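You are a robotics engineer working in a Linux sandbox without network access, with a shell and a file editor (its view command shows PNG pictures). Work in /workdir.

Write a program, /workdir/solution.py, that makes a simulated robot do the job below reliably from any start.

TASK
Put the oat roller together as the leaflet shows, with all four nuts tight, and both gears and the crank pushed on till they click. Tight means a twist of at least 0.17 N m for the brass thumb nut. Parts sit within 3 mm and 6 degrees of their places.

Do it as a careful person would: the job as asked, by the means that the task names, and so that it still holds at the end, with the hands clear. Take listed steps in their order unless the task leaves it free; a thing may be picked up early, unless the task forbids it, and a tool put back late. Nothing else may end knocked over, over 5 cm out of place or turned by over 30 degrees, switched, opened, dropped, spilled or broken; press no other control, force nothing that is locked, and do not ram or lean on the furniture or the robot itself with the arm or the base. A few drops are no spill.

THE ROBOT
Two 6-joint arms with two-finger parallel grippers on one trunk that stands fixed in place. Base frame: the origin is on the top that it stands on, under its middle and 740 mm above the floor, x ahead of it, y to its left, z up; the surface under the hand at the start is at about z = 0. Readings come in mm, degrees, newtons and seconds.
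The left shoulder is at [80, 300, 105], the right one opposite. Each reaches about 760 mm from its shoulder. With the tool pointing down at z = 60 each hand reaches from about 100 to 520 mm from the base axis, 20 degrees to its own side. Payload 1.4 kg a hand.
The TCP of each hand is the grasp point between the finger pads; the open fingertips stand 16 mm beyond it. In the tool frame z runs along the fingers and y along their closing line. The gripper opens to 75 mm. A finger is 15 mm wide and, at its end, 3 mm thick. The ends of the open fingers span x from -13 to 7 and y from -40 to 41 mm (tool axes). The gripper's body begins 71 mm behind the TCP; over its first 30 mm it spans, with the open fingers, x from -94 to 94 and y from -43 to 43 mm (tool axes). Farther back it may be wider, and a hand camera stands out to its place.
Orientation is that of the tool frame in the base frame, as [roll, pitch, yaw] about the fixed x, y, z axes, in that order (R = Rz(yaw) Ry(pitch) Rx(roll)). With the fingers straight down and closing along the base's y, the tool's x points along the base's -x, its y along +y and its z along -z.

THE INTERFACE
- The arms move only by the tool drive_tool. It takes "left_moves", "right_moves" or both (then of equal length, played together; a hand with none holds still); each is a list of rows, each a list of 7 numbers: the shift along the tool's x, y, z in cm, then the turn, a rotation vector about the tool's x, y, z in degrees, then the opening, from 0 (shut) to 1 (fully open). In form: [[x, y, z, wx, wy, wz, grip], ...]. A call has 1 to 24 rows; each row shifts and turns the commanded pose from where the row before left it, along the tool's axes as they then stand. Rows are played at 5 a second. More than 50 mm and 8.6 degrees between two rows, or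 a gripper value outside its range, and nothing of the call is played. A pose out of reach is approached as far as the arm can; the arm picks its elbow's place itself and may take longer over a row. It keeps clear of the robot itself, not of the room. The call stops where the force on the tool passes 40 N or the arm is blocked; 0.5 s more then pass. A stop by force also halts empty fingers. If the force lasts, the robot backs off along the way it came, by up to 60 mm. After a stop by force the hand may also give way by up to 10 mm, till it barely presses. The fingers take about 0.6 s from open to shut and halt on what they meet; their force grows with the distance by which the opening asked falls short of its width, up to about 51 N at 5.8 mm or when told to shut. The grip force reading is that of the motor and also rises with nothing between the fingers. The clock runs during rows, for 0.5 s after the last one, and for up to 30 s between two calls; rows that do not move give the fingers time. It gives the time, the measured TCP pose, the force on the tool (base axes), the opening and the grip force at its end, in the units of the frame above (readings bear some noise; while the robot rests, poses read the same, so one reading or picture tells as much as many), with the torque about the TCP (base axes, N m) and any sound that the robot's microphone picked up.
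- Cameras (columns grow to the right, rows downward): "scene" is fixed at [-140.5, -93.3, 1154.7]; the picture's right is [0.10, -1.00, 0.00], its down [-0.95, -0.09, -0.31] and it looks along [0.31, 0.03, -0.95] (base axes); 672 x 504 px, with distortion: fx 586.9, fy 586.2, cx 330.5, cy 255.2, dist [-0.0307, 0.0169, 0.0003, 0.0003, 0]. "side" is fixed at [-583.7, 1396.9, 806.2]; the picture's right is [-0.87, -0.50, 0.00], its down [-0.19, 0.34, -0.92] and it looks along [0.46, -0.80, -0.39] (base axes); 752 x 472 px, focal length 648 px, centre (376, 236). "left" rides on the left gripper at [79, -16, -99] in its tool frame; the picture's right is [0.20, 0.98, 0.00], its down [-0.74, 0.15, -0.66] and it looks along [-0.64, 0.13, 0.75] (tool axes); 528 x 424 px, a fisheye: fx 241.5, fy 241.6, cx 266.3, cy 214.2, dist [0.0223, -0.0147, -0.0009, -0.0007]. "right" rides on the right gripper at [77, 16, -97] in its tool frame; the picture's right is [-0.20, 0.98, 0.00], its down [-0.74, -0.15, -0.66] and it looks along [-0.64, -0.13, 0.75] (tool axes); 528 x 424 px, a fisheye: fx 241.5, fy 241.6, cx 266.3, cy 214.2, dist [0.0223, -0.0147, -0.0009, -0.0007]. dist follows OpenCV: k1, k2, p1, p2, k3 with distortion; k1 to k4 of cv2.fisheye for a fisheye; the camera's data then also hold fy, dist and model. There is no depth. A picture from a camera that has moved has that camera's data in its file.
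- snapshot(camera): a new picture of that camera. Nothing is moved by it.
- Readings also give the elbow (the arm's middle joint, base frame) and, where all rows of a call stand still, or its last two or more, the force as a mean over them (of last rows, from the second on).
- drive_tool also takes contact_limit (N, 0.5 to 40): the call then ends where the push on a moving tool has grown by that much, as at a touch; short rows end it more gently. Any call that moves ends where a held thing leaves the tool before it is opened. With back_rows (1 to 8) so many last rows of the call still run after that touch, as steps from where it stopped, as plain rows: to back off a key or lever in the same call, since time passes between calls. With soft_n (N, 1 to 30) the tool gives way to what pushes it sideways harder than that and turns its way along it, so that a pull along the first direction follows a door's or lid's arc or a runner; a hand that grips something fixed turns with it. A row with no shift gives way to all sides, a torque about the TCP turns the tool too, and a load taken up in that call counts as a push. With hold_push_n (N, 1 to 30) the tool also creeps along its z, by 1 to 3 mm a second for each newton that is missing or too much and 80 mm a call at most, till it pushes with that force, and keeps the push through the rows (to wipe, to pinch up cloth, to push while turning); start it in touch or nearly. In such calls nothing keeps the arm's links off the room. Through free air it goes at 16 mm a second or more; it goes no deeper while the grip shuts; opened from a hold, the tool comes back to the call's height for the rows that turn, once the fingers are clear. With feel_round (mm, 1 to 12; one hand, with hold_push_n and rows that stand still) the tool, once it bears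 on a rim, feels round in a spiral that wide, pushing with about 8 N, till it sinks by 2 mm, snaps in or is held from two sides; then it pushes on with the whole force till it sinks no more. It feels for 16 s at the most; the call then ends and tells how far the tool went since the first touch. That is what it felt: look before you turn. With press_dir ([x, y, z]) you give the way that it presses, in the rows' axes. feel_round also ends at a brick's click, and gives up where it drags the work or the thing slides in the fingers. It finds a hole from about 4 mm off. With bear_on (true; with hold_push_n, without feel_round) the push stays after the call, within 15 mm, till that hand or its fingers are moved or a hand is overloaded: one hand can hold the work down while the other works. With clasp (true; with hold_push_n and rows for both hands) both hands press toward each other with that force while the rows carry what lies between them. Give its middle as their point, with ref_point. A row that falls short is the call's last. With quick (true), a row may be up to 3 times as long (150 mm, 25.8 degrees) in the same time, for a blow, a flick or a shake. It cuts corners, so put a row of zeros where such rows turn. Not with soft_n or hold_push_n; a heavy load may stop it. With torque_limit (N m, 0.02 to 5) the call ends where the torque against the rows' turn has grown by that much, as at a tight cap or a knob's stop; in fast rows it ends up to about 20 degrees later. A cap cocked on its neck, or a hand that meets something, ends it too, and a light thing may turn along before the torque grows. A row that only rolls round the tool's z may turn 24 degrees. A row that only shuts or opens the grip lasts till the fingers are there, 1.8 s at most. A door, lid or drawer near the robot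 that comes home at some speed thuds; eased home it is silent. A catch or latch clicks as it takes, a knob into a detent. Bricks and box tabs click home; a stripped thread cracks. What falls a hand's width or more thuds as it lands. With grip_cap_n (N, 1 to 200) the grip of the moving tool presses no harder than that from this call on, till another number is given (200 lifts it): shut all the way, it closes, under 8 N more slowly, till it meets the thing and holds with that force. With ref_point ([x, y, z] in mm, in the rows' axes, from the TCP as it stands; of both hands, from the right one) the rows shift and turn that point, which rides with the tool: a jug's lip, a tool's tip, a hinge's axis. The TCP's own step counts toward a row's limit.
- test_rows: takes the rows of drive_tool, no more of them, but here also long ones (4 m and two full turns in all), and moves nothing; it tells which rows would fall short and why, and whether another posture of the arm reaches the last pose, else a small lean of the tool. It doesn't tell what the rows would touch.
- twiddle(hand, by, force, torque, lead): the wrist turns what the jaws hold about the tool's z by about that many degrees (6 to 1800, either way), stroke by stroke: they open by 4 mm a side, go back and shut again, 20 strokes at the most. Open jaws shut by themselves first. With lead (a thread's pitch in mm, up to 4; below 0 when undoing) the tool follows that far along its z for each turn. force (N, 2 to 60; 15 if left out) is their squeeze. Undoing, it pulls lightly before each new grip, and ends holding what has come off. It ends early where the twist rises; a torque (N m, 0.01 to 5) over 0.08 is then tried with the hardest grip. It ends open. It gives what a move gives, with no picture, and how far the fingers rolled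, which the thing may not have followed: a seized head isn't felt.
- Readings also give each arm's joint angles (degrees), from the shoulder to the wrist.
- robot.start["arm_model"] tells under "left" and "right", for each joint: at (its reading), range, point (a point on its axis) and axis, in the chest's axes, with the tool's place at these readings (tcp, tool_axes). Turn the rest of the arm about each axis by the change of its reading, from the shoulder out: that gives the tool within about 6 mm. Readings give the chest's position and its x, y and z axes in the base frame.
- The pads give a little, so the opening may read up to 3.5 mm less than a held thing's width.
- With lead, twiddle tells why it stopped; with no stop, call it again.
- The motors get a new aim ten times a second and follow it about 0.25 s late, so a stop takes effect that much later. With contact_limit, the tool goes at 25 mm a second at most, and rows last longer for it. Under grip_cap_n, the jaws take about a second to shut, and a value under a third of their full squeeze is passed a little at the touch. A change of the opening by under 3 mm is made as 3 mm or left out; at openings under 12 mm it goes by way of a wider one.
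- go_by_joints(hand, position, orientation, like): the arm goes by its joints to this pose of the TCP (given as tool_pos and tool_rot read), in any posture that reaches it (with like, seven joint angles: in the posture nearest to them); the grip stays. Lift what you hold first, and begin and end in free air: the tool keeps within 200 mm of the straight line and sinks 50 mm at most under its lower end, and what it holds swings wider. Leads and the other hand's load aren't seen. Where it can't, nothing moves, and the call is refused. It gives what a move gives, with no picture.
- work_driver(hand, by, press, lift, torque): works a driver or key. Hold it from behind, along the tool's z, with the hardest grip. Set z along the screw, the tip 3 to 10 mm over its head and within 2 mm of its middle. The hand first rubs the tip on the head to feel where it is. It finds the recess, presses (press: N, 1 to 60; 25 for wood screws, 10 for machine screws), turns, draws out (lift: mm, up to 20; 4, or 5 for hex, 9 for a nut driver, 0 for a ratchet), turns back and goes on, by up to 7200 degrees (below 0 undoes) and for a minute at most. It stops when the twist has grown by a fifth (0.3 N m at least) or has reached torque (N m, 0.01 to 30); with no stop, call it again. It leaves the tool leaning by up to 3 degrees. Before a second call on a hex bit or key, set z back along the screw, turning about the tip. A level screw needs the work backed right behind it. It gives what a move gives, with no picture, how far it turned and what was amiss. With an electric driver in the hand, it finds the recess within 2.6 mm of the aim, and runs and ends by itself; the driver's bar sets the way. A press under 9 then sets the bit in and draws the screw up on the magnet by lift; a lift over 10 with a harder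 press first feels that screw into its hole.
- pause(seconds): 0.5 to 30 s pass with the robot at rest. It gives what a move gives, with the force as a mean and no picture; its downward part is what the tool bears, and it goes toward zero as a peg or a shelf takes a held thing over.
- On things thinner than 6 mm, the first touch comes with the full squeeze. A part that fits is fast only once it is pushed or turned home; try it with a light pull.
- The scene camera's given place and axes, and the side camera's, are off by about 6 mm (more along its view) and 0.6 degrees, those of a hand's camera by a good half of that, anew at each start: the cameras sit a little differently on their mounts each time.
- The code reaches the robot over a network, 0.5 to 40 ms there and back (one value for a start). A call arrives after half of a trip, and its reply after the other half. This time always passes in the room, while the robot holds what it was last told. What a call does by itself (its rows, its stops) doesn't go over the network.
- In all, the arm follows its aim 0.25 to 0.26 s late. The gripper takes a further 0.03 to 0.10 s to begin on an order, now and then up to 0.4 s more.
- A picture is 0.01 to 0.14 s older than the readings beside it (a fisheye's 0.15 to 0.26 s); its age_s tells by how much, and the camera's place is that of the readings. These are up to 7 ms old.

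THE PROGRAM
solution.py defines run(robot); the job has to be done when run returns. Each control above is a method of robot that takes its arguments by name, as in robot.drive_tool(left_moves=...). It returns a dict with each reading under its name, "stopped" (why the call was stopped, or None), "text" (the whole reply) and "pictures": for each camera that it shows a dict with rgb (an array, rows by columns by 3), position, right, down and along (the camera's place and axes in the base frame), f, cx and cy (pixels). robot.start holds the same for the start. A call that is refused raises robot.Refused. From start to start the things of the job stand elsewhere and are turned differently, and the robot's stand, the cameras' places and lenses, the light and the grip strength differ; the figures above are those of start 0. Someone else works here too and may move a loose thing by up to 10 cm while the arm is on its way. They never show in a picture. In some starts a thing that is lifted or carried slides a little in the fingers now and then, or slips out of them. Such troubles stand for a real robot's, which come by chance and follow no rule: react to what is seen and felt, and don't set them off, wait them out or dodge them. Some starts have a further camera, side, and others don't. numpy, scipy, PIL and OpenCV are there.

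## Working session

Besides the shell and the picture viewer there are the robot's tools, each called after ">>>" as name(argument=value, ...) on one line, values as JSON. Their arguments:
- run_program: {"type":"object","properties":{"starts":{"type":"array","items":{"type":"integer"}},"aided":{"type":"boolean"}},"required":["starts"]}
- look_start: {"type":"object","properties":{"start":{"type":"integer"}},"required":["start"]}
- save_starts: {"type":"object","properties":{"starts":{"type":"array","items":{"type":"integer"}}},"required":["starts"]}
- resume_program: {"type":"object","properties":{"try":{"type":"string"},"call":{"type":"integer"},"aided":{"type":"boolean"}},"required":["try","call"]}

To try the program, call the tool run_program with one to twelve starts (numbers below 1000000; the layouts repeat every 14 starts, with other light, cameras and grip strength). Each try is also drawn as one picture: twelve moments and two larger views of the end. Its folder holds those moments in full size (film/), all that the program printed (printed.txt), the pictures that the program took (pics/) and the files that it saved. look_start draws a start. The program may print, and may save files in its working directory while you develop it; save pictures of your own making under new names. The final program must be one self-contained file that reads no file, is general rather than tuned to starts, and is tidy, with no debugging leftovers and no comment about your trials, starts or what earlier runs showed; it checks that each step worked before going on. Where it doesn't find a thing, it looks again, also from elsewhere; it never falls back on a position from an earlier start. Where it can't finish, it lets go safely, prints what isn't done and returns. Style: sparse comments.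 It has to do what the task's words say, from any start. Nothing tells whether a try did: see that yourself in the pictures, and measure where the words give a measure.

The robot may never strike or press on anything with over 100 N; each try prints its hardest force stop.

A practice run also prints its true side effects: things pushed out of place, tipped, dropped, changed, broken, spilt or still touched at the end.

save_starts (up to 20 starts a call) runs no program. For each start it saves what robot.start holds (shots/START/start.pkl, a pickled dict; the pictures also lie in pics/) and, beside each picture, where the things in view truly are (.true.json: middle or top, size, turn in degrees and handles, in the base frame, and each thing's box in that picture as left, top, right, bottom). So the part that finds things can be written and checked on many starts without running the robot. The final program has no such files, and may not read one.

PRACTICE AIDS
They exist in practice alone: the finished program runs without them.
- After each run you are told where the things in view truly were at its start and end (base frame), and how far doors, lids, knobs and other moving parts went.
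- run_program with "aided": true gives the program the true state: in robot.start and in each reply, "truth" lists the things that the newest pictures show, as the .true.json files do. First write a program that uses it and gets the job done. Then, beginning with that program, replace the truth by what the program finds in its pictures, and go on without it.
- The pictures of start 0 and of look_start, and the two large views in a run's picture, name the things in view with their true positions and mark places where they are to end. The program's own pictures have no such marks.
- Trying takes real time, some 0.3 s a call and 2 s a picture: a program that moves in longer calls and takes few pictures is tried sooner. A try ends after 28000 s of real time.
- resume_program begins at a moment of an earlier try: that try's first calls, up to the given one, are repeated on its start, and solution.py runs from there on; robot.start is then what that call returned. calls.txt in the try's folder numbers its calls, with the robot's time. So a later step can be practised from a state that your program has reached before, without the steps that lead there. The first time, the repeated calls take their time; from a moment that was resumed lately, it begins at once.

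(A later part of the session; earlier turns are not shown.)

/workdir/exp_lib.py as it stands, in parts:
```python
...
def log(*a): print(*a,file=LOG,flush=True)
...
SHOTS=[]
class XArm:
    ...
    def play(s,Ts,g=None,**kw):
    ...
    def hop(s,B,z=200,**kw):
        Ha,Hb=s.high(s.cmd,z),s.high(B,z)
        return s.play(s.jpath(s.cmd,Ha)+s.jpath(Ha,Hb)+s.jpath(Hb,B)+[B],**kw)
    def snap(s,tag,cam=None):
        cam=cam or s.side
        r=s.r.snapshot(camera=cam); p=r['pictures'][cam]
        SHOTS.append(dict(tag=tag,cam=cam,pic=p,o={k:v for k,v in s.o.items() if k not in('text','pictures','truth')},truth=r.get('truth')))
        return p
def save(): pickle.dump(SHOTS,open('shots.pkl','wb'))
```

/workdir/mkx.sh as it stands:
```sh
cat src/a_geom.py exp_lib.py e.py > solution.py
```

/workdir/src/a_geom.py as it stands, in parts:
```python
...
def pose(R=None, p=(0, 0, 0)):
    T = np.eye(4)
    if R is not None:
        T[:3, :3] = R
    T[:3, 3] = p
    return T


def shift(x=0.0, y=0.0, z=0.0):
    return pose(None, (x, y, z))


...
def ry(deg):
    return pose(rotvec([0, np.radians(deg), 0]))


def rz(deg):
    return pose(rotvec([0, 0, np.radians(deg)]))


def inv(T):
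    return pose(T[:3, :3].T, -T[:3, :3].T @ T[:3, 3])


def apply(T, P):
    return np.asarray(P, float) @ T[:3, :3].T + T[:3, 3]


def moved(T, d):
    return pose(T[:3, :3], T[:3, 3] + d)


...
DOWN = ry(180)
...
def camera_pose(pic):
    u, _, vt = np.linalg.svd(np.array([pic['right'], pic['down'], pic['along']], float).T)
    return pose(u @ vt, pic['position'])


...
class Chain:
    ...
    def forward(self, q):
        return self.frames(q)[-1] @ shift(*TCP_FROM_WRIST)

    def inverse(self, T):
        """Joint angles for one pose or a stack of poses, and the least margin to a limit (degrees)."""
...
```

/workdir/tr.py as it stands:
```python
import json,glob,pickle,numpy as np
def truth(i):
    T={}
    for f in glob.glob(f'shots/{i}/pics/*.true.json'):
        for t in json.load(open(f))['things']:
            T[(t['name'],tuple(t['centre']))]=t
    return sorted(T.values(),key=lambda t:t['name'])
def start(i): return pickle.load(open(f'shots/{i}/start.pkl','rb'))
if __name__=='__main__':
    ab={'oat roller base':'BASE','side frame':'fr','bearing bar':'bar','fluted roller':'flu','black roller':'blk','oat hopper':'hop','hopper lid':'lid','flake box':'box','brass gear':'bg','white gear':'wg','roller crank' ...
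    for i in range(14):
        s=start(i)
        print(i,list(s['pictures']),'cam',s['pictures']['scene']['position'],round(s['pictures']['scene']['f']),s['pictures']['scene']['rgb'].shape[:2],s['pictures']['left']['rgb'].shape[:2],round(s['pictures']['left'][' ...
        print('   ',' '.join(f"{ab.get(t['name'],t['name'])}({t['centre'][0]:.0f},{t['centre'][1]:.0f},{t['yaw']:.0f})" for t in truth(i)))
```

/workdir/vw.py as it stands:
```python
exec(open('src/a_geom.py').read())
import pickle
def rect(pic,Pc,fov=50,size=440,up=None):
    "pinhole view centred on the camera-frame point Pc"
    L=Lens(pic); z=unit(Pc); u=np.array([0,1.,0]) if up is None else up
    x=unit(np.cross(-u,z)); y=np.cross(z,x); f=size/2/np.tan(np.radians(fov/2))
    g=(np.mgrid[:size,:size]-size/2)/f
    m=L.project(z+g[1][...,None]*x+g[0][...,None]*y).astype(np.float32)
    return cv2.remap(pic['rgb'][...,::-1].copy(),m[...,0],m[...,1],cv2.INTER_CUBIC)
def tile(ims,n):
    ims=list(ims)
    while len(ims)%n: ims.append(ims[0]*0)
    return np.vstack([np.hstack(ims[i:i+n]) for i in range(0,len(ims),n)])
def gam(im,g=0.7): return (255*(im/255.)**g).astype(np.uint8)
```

View /workdir/v/l0.png

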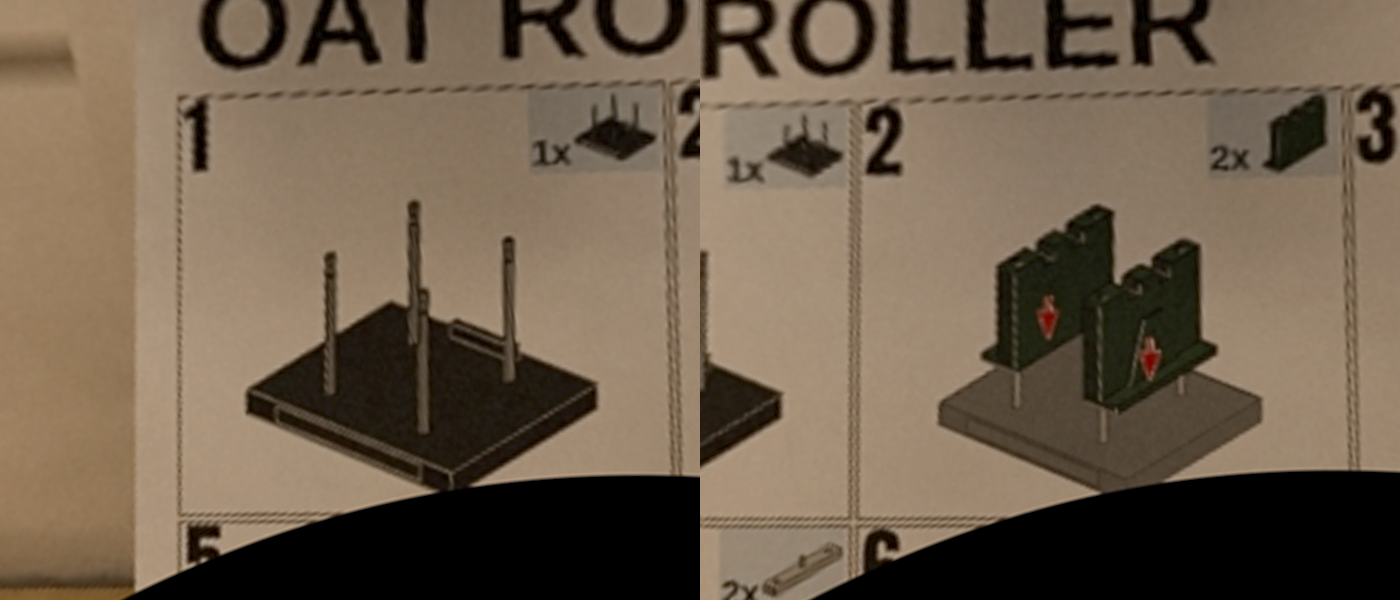

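View /workdir/v/l1.png

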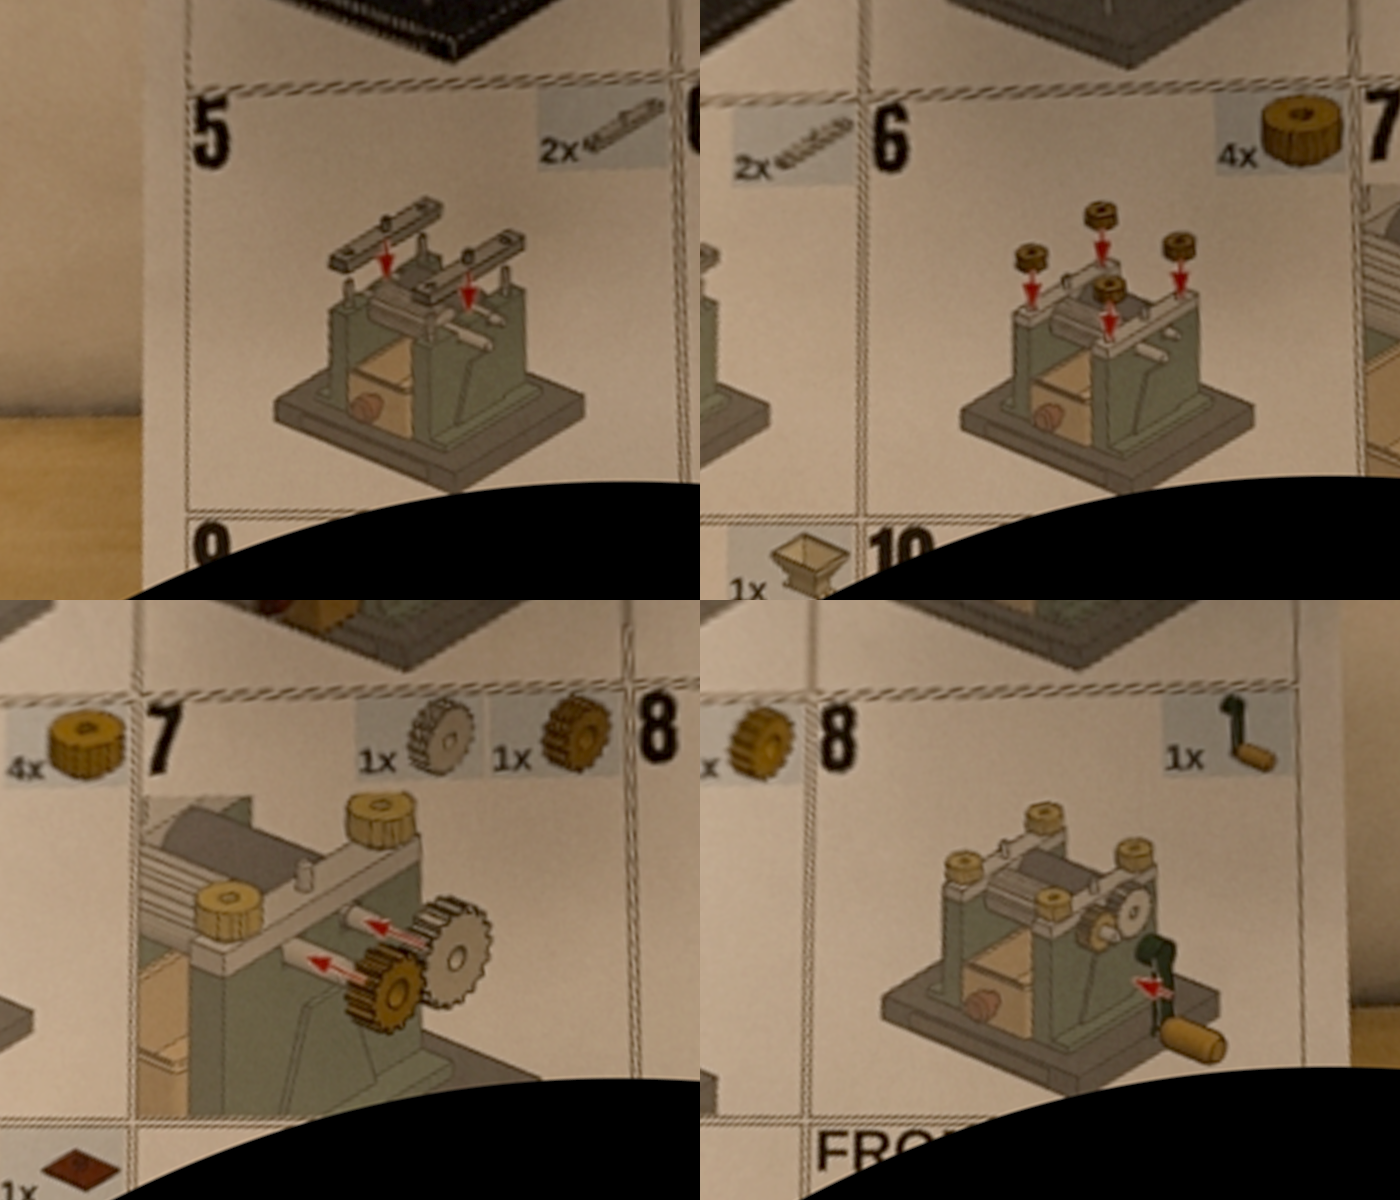

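View /workdir/v/l2.png

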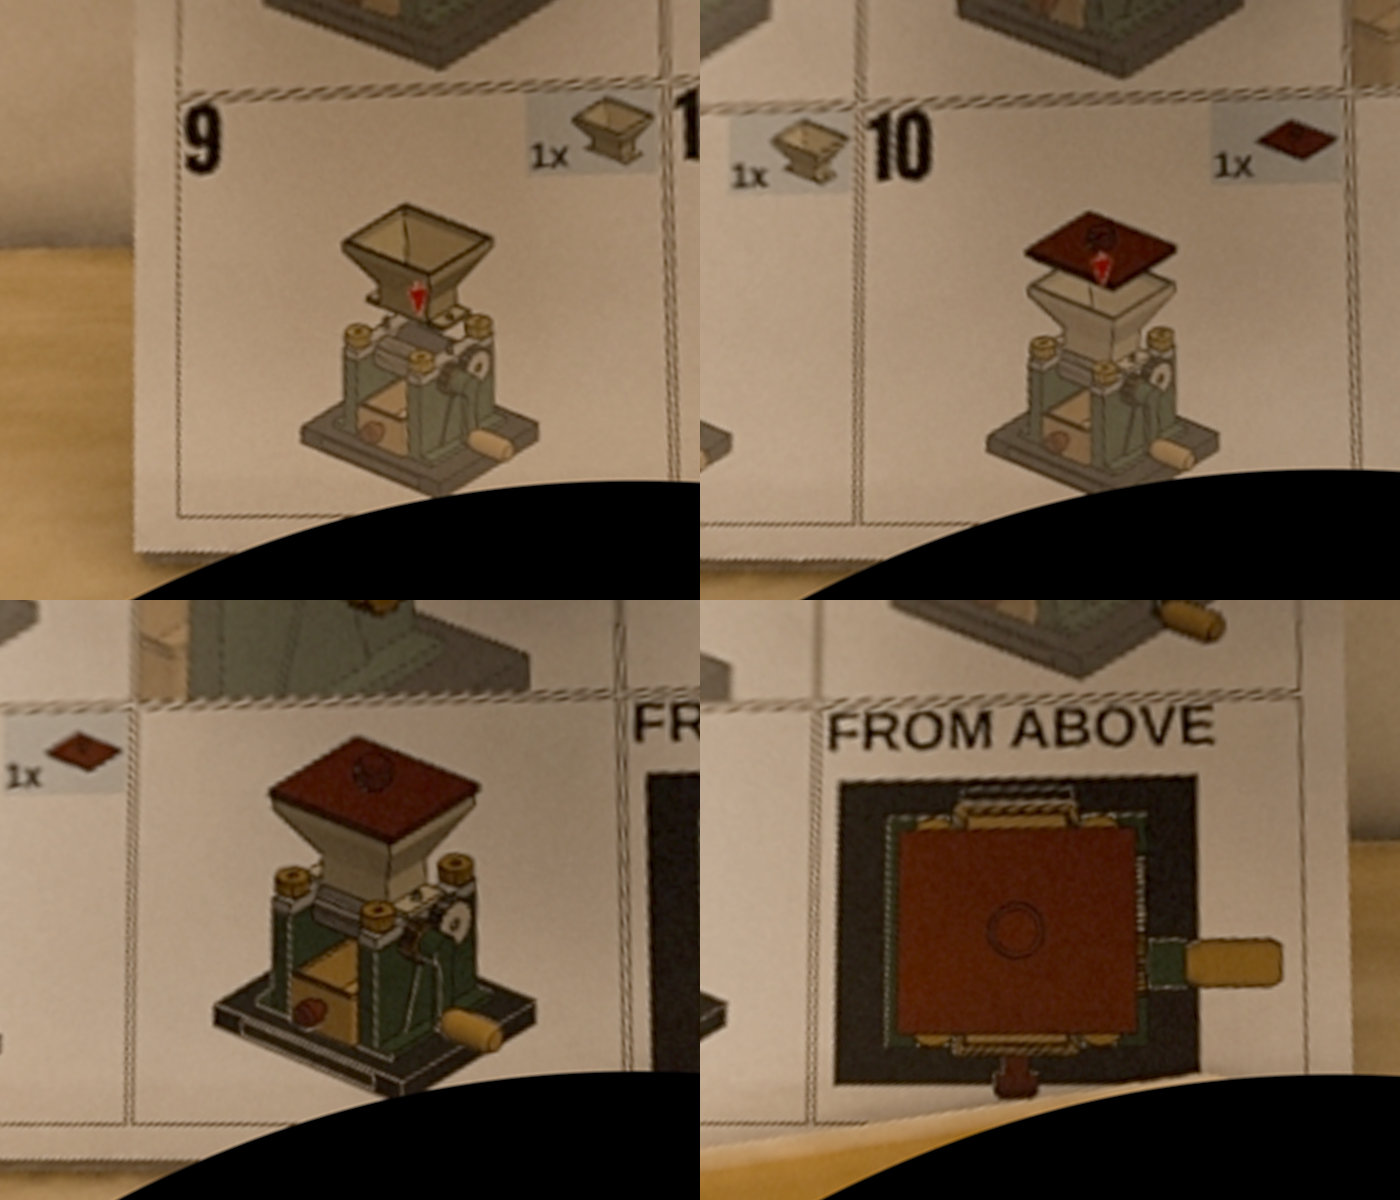

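```bash
cd /workdir; cat > t1.py <<'E'
exec(open('vw.py').read())
S=pickle.load(open('runs/003_start0/shots.pkl','rb'))
P={'bar':([394,218,10],50),'frame':([300,202,45],55),'nut':([343,98,8],22),'box':([473,33,20],55),'hopper':([429,-135,40],55),'wgear':([477,-321,8],28),'rollers':([304,-301,25],55),'base':([205,-101,50],70),'lid':([290,-485,15],55),'crank':([127,-444,11],45),'bgear':([190,-245,8],26)}
def ims(n): 
    o=[]
    for i,s in enumerate(S):
        if s['tag']==n:
            im=gam(rect(s['pic'],apply(inv(camera_pose(s['pic'])),P[n][0]),P[n][1],460),.6); cv2.putText(im,str(i),(5,20),0,.7,(255,255,255),2); o.append(im)
    return o
cv2.imwrite('v/a.png',tile(ims('frame')+ims('bar')[:3],3))
cv2.imwrite('v/b.png',tile(ims('nut')+ims('wgear')+ims('bgear'),3))
cv2.imwrite('v/c.png',tile(ims('rollers')+ims('crank')[2:5],3))
cv2.imwrite('v/d.png',tile(ims('hopper')+ims('box')+ims('lid')[1:2],3))
cv2.imwrite('v/e.png',tile(ims('base'),3))
E
python3 t1.py
```

```text
(no output)
```

View /workdir/v/a.png

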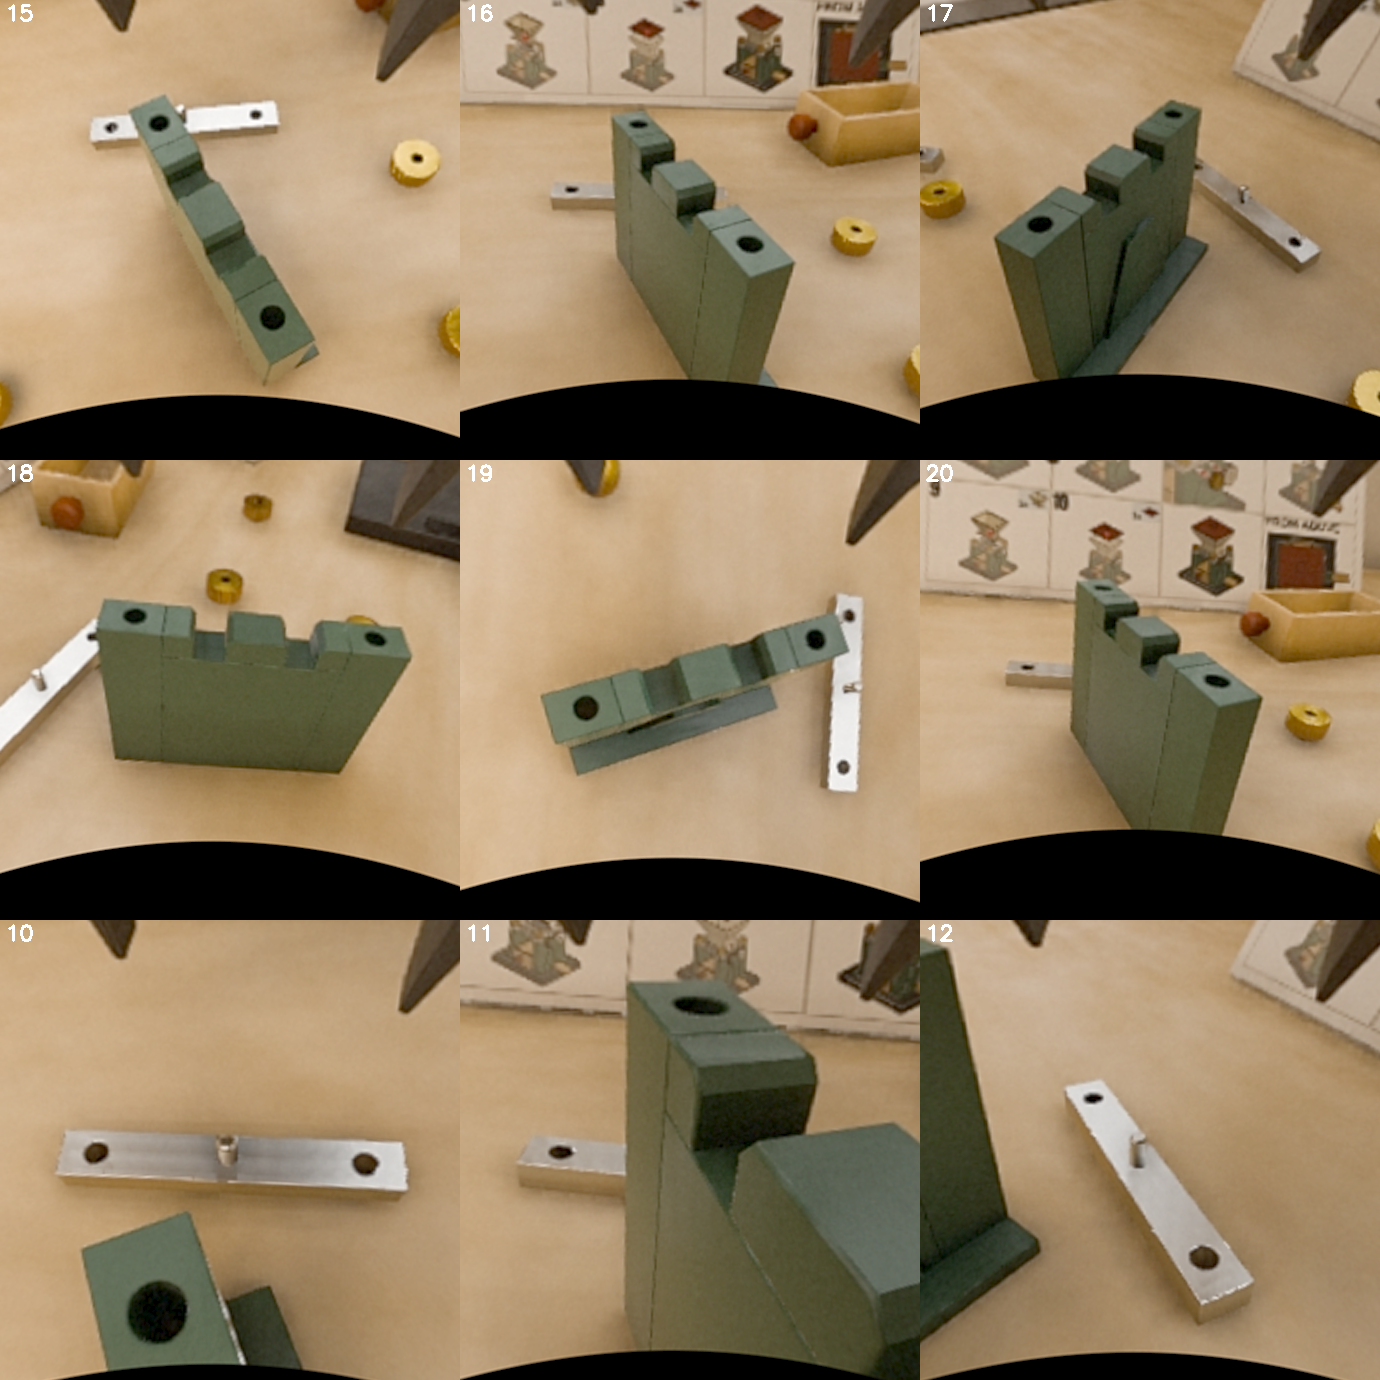

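View /workdir/v/b.png

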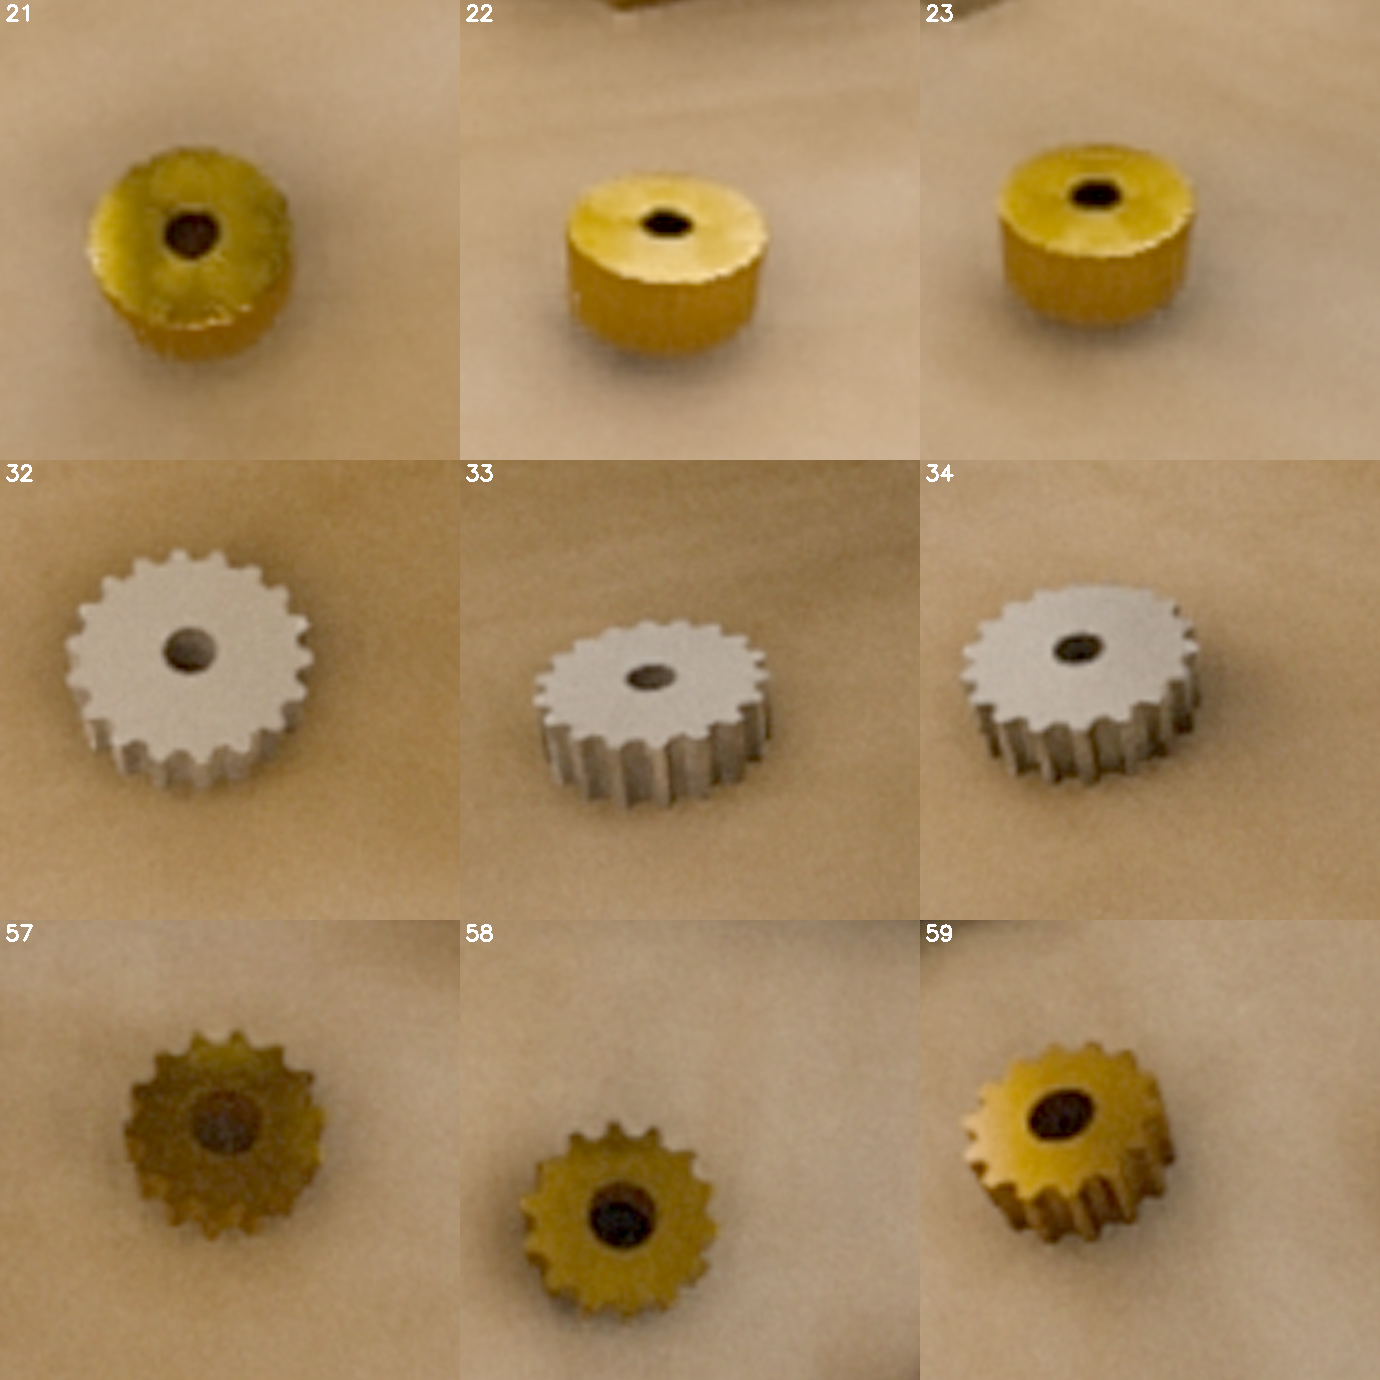

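View /workdir/v/c.png

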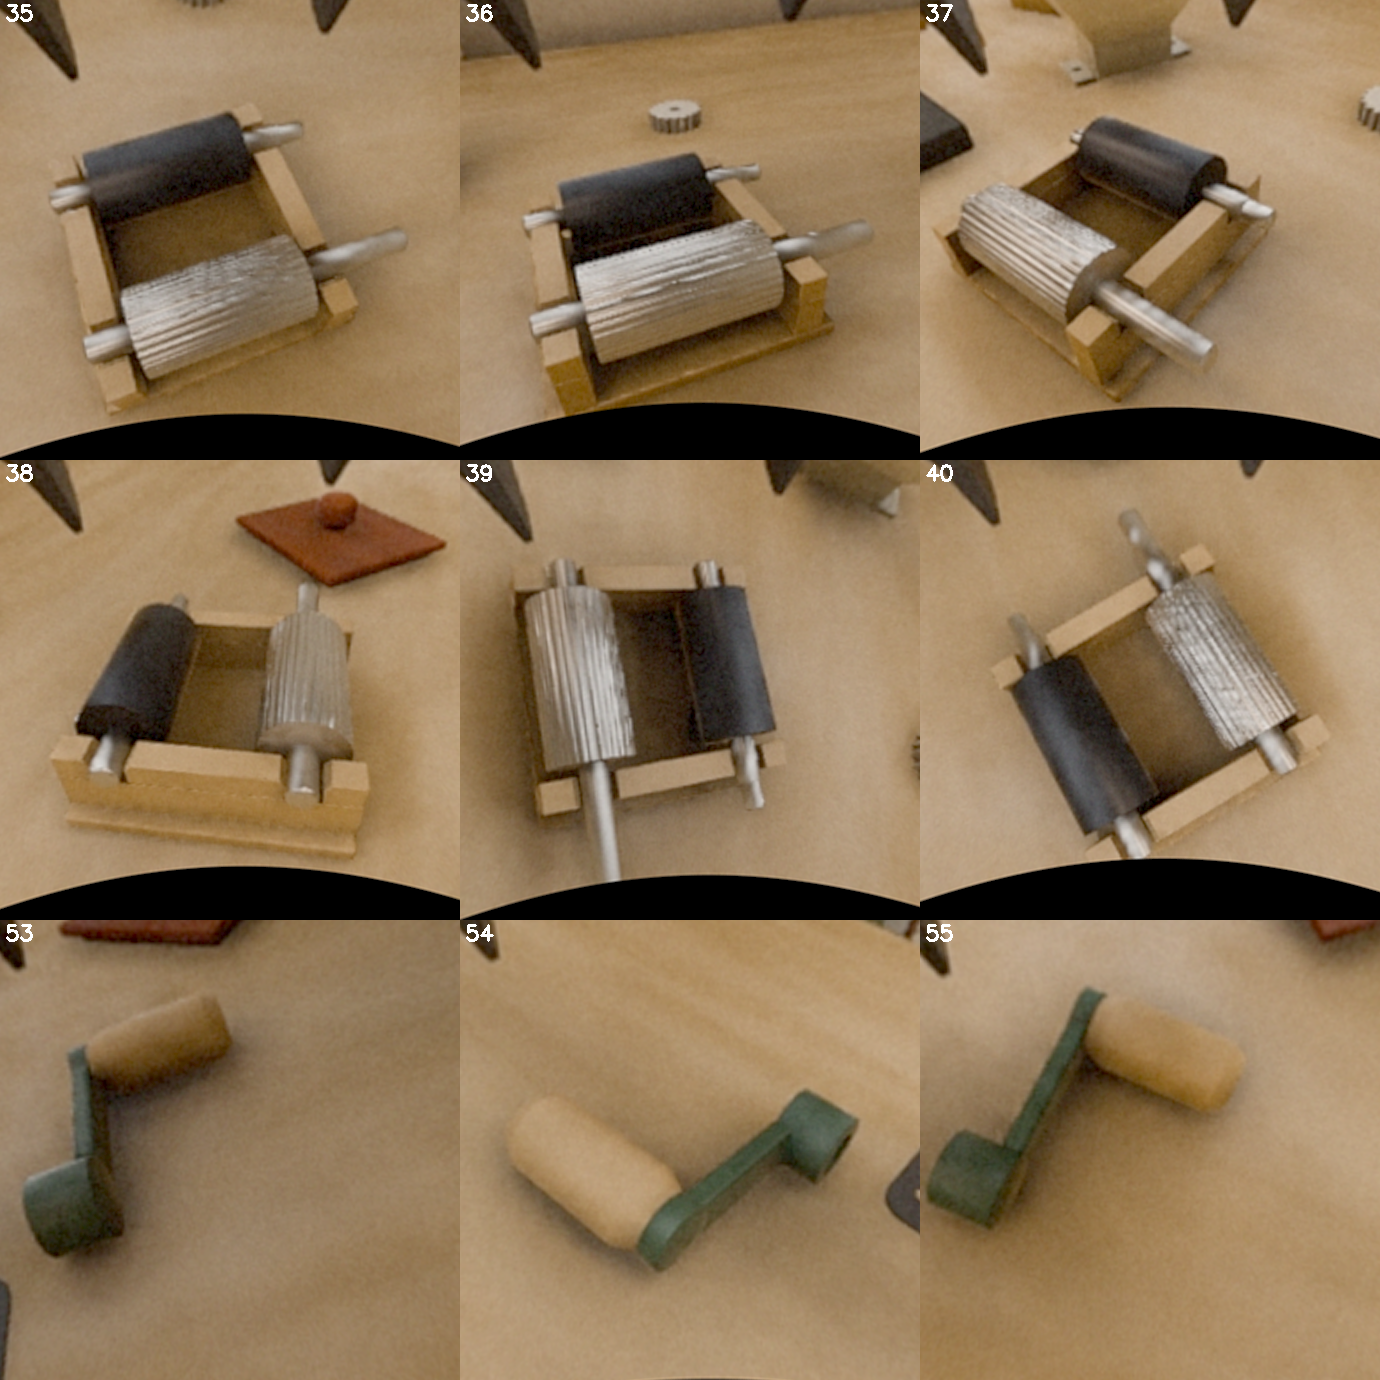

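View /workdir/v/d.png

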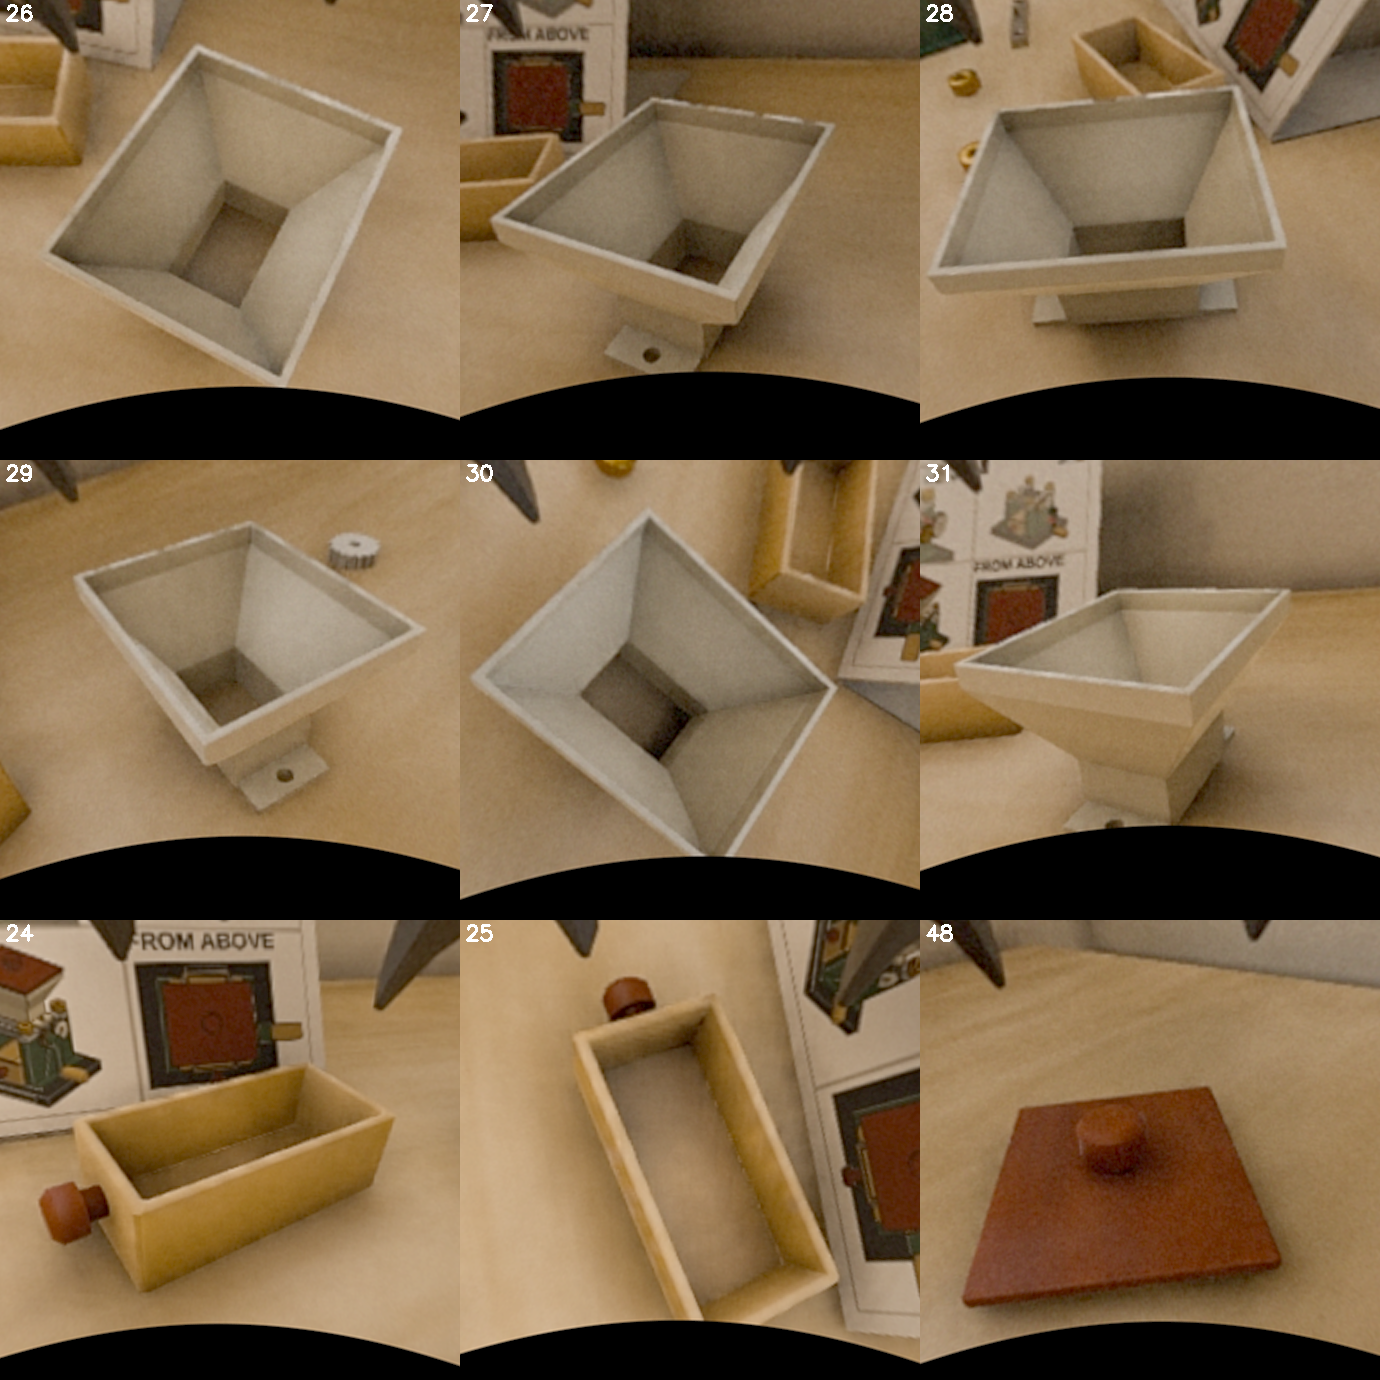

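View /workdir/v/e.png

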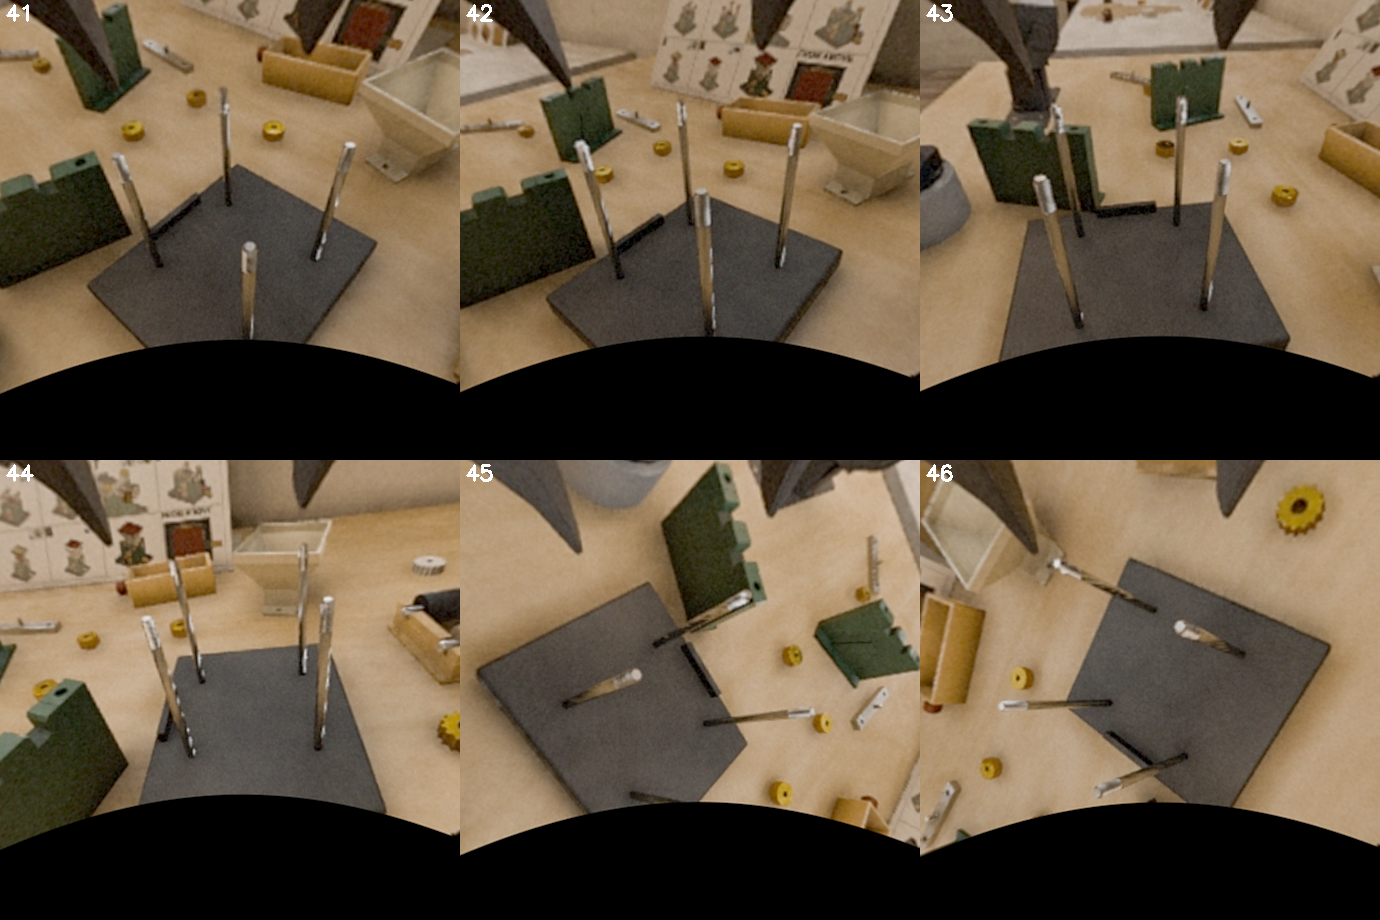

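```bash
cd /workdir
cat > t1.py <<'E'
exec(open('vw.py').read())
from tr import *
def T_of(o,s): return pose(Rotation.from_euler('xyz',o[s+'_tool_rot'],degrees=True).as_matrix(),o[s+'_tool_pos'])
for s in ('left','right'):
    M=[];ims=[]
    for i in range(14):
        o=start(i); p=o['pictures'][s]; C=inv(T_of(o,s))@camera_pose(p); M.append(C)
        ims.append(gam(cv2.resize(p['rgb'][160:230,180:360,::-1],None,fx=2,fy=2,interpolation=cv2.INTER_CUBIC),.6))
        if i<4: print(p['f'],p['fy'],p['cx'],p['cy'],p['dist'])
    M=np.array(M); Rm=Rotation.from_matrix(M[:,:3,:3]).mean()
    print(s,M[:,:3,3].mean(0).round(2),M[:,:3,3].std(0).round(2),np.degrees((Rm.inv()*Rotation.from_matrix(M[:,:3,:3])).as_rotvec()).std(0).round(2)); print(Rm.as_matrix().round(4))
    cv2.imwrite(f'v/{s}.png',tile(ims[:8],4))
cv2.imwrite('v/a.png',np.vstack([cv2.imread('v/left.png'),cv2.imread('v/right.png')]))
E
python3 t1.py
```

```text
241.5 241.6 266.3 214.2 [ 0.0223 -0.0147 -0.0009 -0.0007]
241.5 241.6 266.3 214.2 [ 0.0223 -0.0147 -0.0009 -0.0007]
241.5 241.6 266.3 214.2 [ 0.0223 -0.0147 -0.0009 -0.0007]
241.5 241.6 266.3 214.2 [ 0.0223 -0.0147 -0.0009 -0.0007]
left [  78.98  -16.46 -100.07] [0.73 0.63 0.24] [0.04 0.06 0.07]
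[[ 2.028e-01 -7.385e-01 -6.430e-01]
 [ 9.792e-01  1.532e-01  1.329e-01]
 [ 4.000e-04 -6.566e-01  7.543e-01]]
241.5 241.6 266.3 214.2 [ 0.0223 -0.0147 -0.0009 -0.0007]
241.5 241.6 266.3 214.2 [ 0.0223 -0.0147 -0.0009 -0.0007]
241.5 241.6 266.3 214.2 [ 0.0223 -0.0147 -0.0009 -0.0007]
241.5 241.6 266.3 214.2 [ 0.0223 -0.0147 -0.0009 -0.0007]
right [ 78.75  16.3  -99.16] [0.68 0.57 0.73] [0.03 0.04 0.07]
[[-0.203  -0.7384 -0.6431]
 [ 0.9792 -0.153  -0.1333]
 [ 0.     -0.6567  0.7541]]
```

View /workdir/v/a.png

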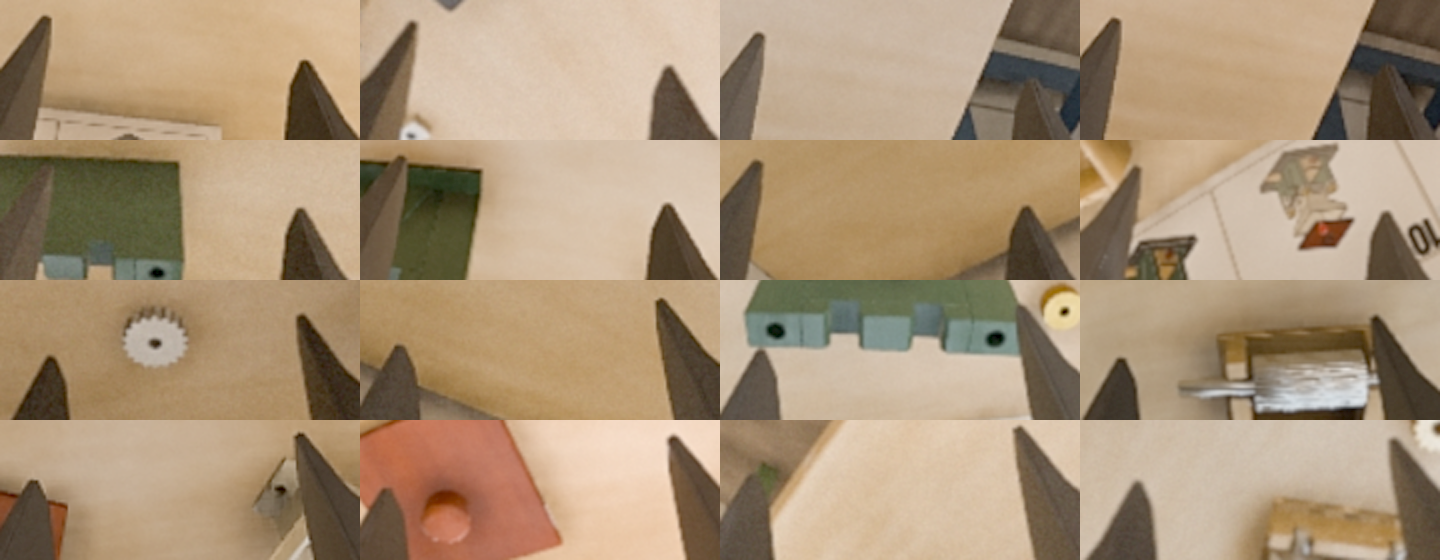

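```bash
cd /workdir; cat > e.py <<'E'
def run(robot):
    L,R=XArm(robot,'left'),XArm(robot,'right')
    # right gripper horizontal, seen by the left camera
    TL=shift(330,130,330)@rz(-60)@ry(-70)@DOWN
    L.hop(TL,z=260)
    for k,(az,roll) in enumerate([(0,0),(0,90),(0,-90),(50,0),(50,90),(50,-110)]):
        T=shift(470,-70,300)@rz(35+az*.6)@ry(-80)@rz(roll)@DOWN
        log(R.c.inverse(T))
        R.hop(T,z=260); R.play([T]); R.snap('grip','left'); 
        SHOTS[-1]['oL']=SHOTS[-1]['o']
        if k<3: R.snap('grip','scene'); R.snap('grip','side')
    L.hop(L.c.forward([-40,10,70,60,90,0]),z=230)
    for A,P in ((R,(560,-480,60)),(L,(400,520,50))):
        w=np.array(P)-A.c.foot; a=np.degrees(np.arctan2(w[1],w[0]))
        T=shift(*P)@rz(a)@ry(-25)@DOWN
        A.hop(T)
        for g in (1,.75,.5,.25,0,.5,1):
            A.play([T]*4,g); A.snap('open')
    L.hop(L.c.forward([-40,10,70,60,90,0]),z=230)
    P=np.array([247,-142,100.]); T=shift(*P)@rz(40)@DOWN
    R.hop(moved(T,[0,0,50])); R.snap('stud')
    R.play([T,T]); R.snap('stud'); R.play([T]*4,0); R.snap('stud')
    d=T[:3,1]
    for k in range(1,8):
        R.play([moved(T,-d*4*k)]*3); 
    log([t for t in robot.snapshot(camera='scene')['truth'] if 'base' in t['name']])
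    T=R.cmd
    for k in range(1,10):
        R.play([moved(T,[0,0,4*k])]*3); 
    R.snap('lift'); R.snap('lift','side')
    log([t for t in robot.snapshot(camera='scene')['truth'] if 'base' in t['name']])
    R.play([T]*3,0,); R.play([T]*4,1); R.play([moved(T,[0,0,55])])
    save()
E
sh mkx.sh
```

```text
(no output)
```

>>> run_program(starts=[0], aided=true)

```text
start 0: the program ran to its end; ended at 121 s after 91 calls; force stops 0; side effects: none; picture: runs/004_start0/film.png
truly, at the start (base frame, mm): oat roller base middle [205.0, -101.0, 62.0], turned 3.0 degrees; side frame middle [300.0, 202.0, 41.0], turned -70.0 degrees; bearing bar middle [394.0, 218.0, 11.0], turned -4.0 degrees; side frame middle [124.0, 23.0, 41.0], turned 73.0 degrees; bearing bar middle [230.0, 408.0, 11.0], turned -134.0 degrees; fluted roller middle [275.0, -310.0, 26.0], turned -169.0 degrees; black roller middle [333.0, -292.0, 26.0], turned -169.0 degrees; oat hopper middle [429.0, -135.0, 38.0], turned 166.0 degrees; hopper lid middle [290.0, -485.0, 17.0], turned -42.0 degrees; flake box middle [473.0, 33.0, 20.0], turned -166.0 degrees; brass gear middle [190.0, -245.0, 6.0], turned 75.0 degrees; white gear middle [477.0, -321.0, 6.0], turned 146.0 degrees; roller crank middle [127.0, -444.0, 11.0], turned 2.0 degrees; brass thumb nut middle [343.0, 98.0, 8.0], turned 111.0 degrees; brass thumb nut middle [253.0, 102.0, 8.0], turned 91.0 degrees; brass thumb nut middle [256.0, 324.0, 8.0], turned 29.0 degrees
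truly, at the end (base frame, mm): oat roller base middle [247.0, -131.0, 62.0], turned 6.0 degrees; side frame middle [300.0, 202.0, 41.0], turned -70.0 degrees; bearing bar middle [394.0, 218.0, 11.0], turned -4.0 degrees; side frame middle [124.0, 23.0, 41.0], turned 73.0 degrees; bearing bar middle [230.0, 408.0, 11.0], turned -134.0 degrees; fluted roller middle [275.0, -310.0, 26.0], turned -169.0 degrees; black roller middle [333.0, -292.0, 26.0], turned -169.0 degrees; oat hopper middle [429.0, -135.0, 38.0], turned 166.0 degrees; hopper lid middle [290.0, -485.0, 17.0], turned -42.0 degrees; flake box middle [473.0, 33.0, 20.0], turned -166.0 degrees; brass gear middle [190.0, -245.0, 6.0], turned 75.0 degrees; white gear middle [477.0, -321.0, 6.0], turned 146.0 degrees; roller crank middle [127.0, -444.0, 11.0], turned 2.0 degrees; brass thumb nut middle [343.0, 98.0, 8.0], turned 111.0 degrees; brass thumb nut middle [253.0, 102.0, 8.0], turned 91.0 degrees; brass thumb nut middle [256.0, 324.0, 8.0], turned 29.0 degrees
```

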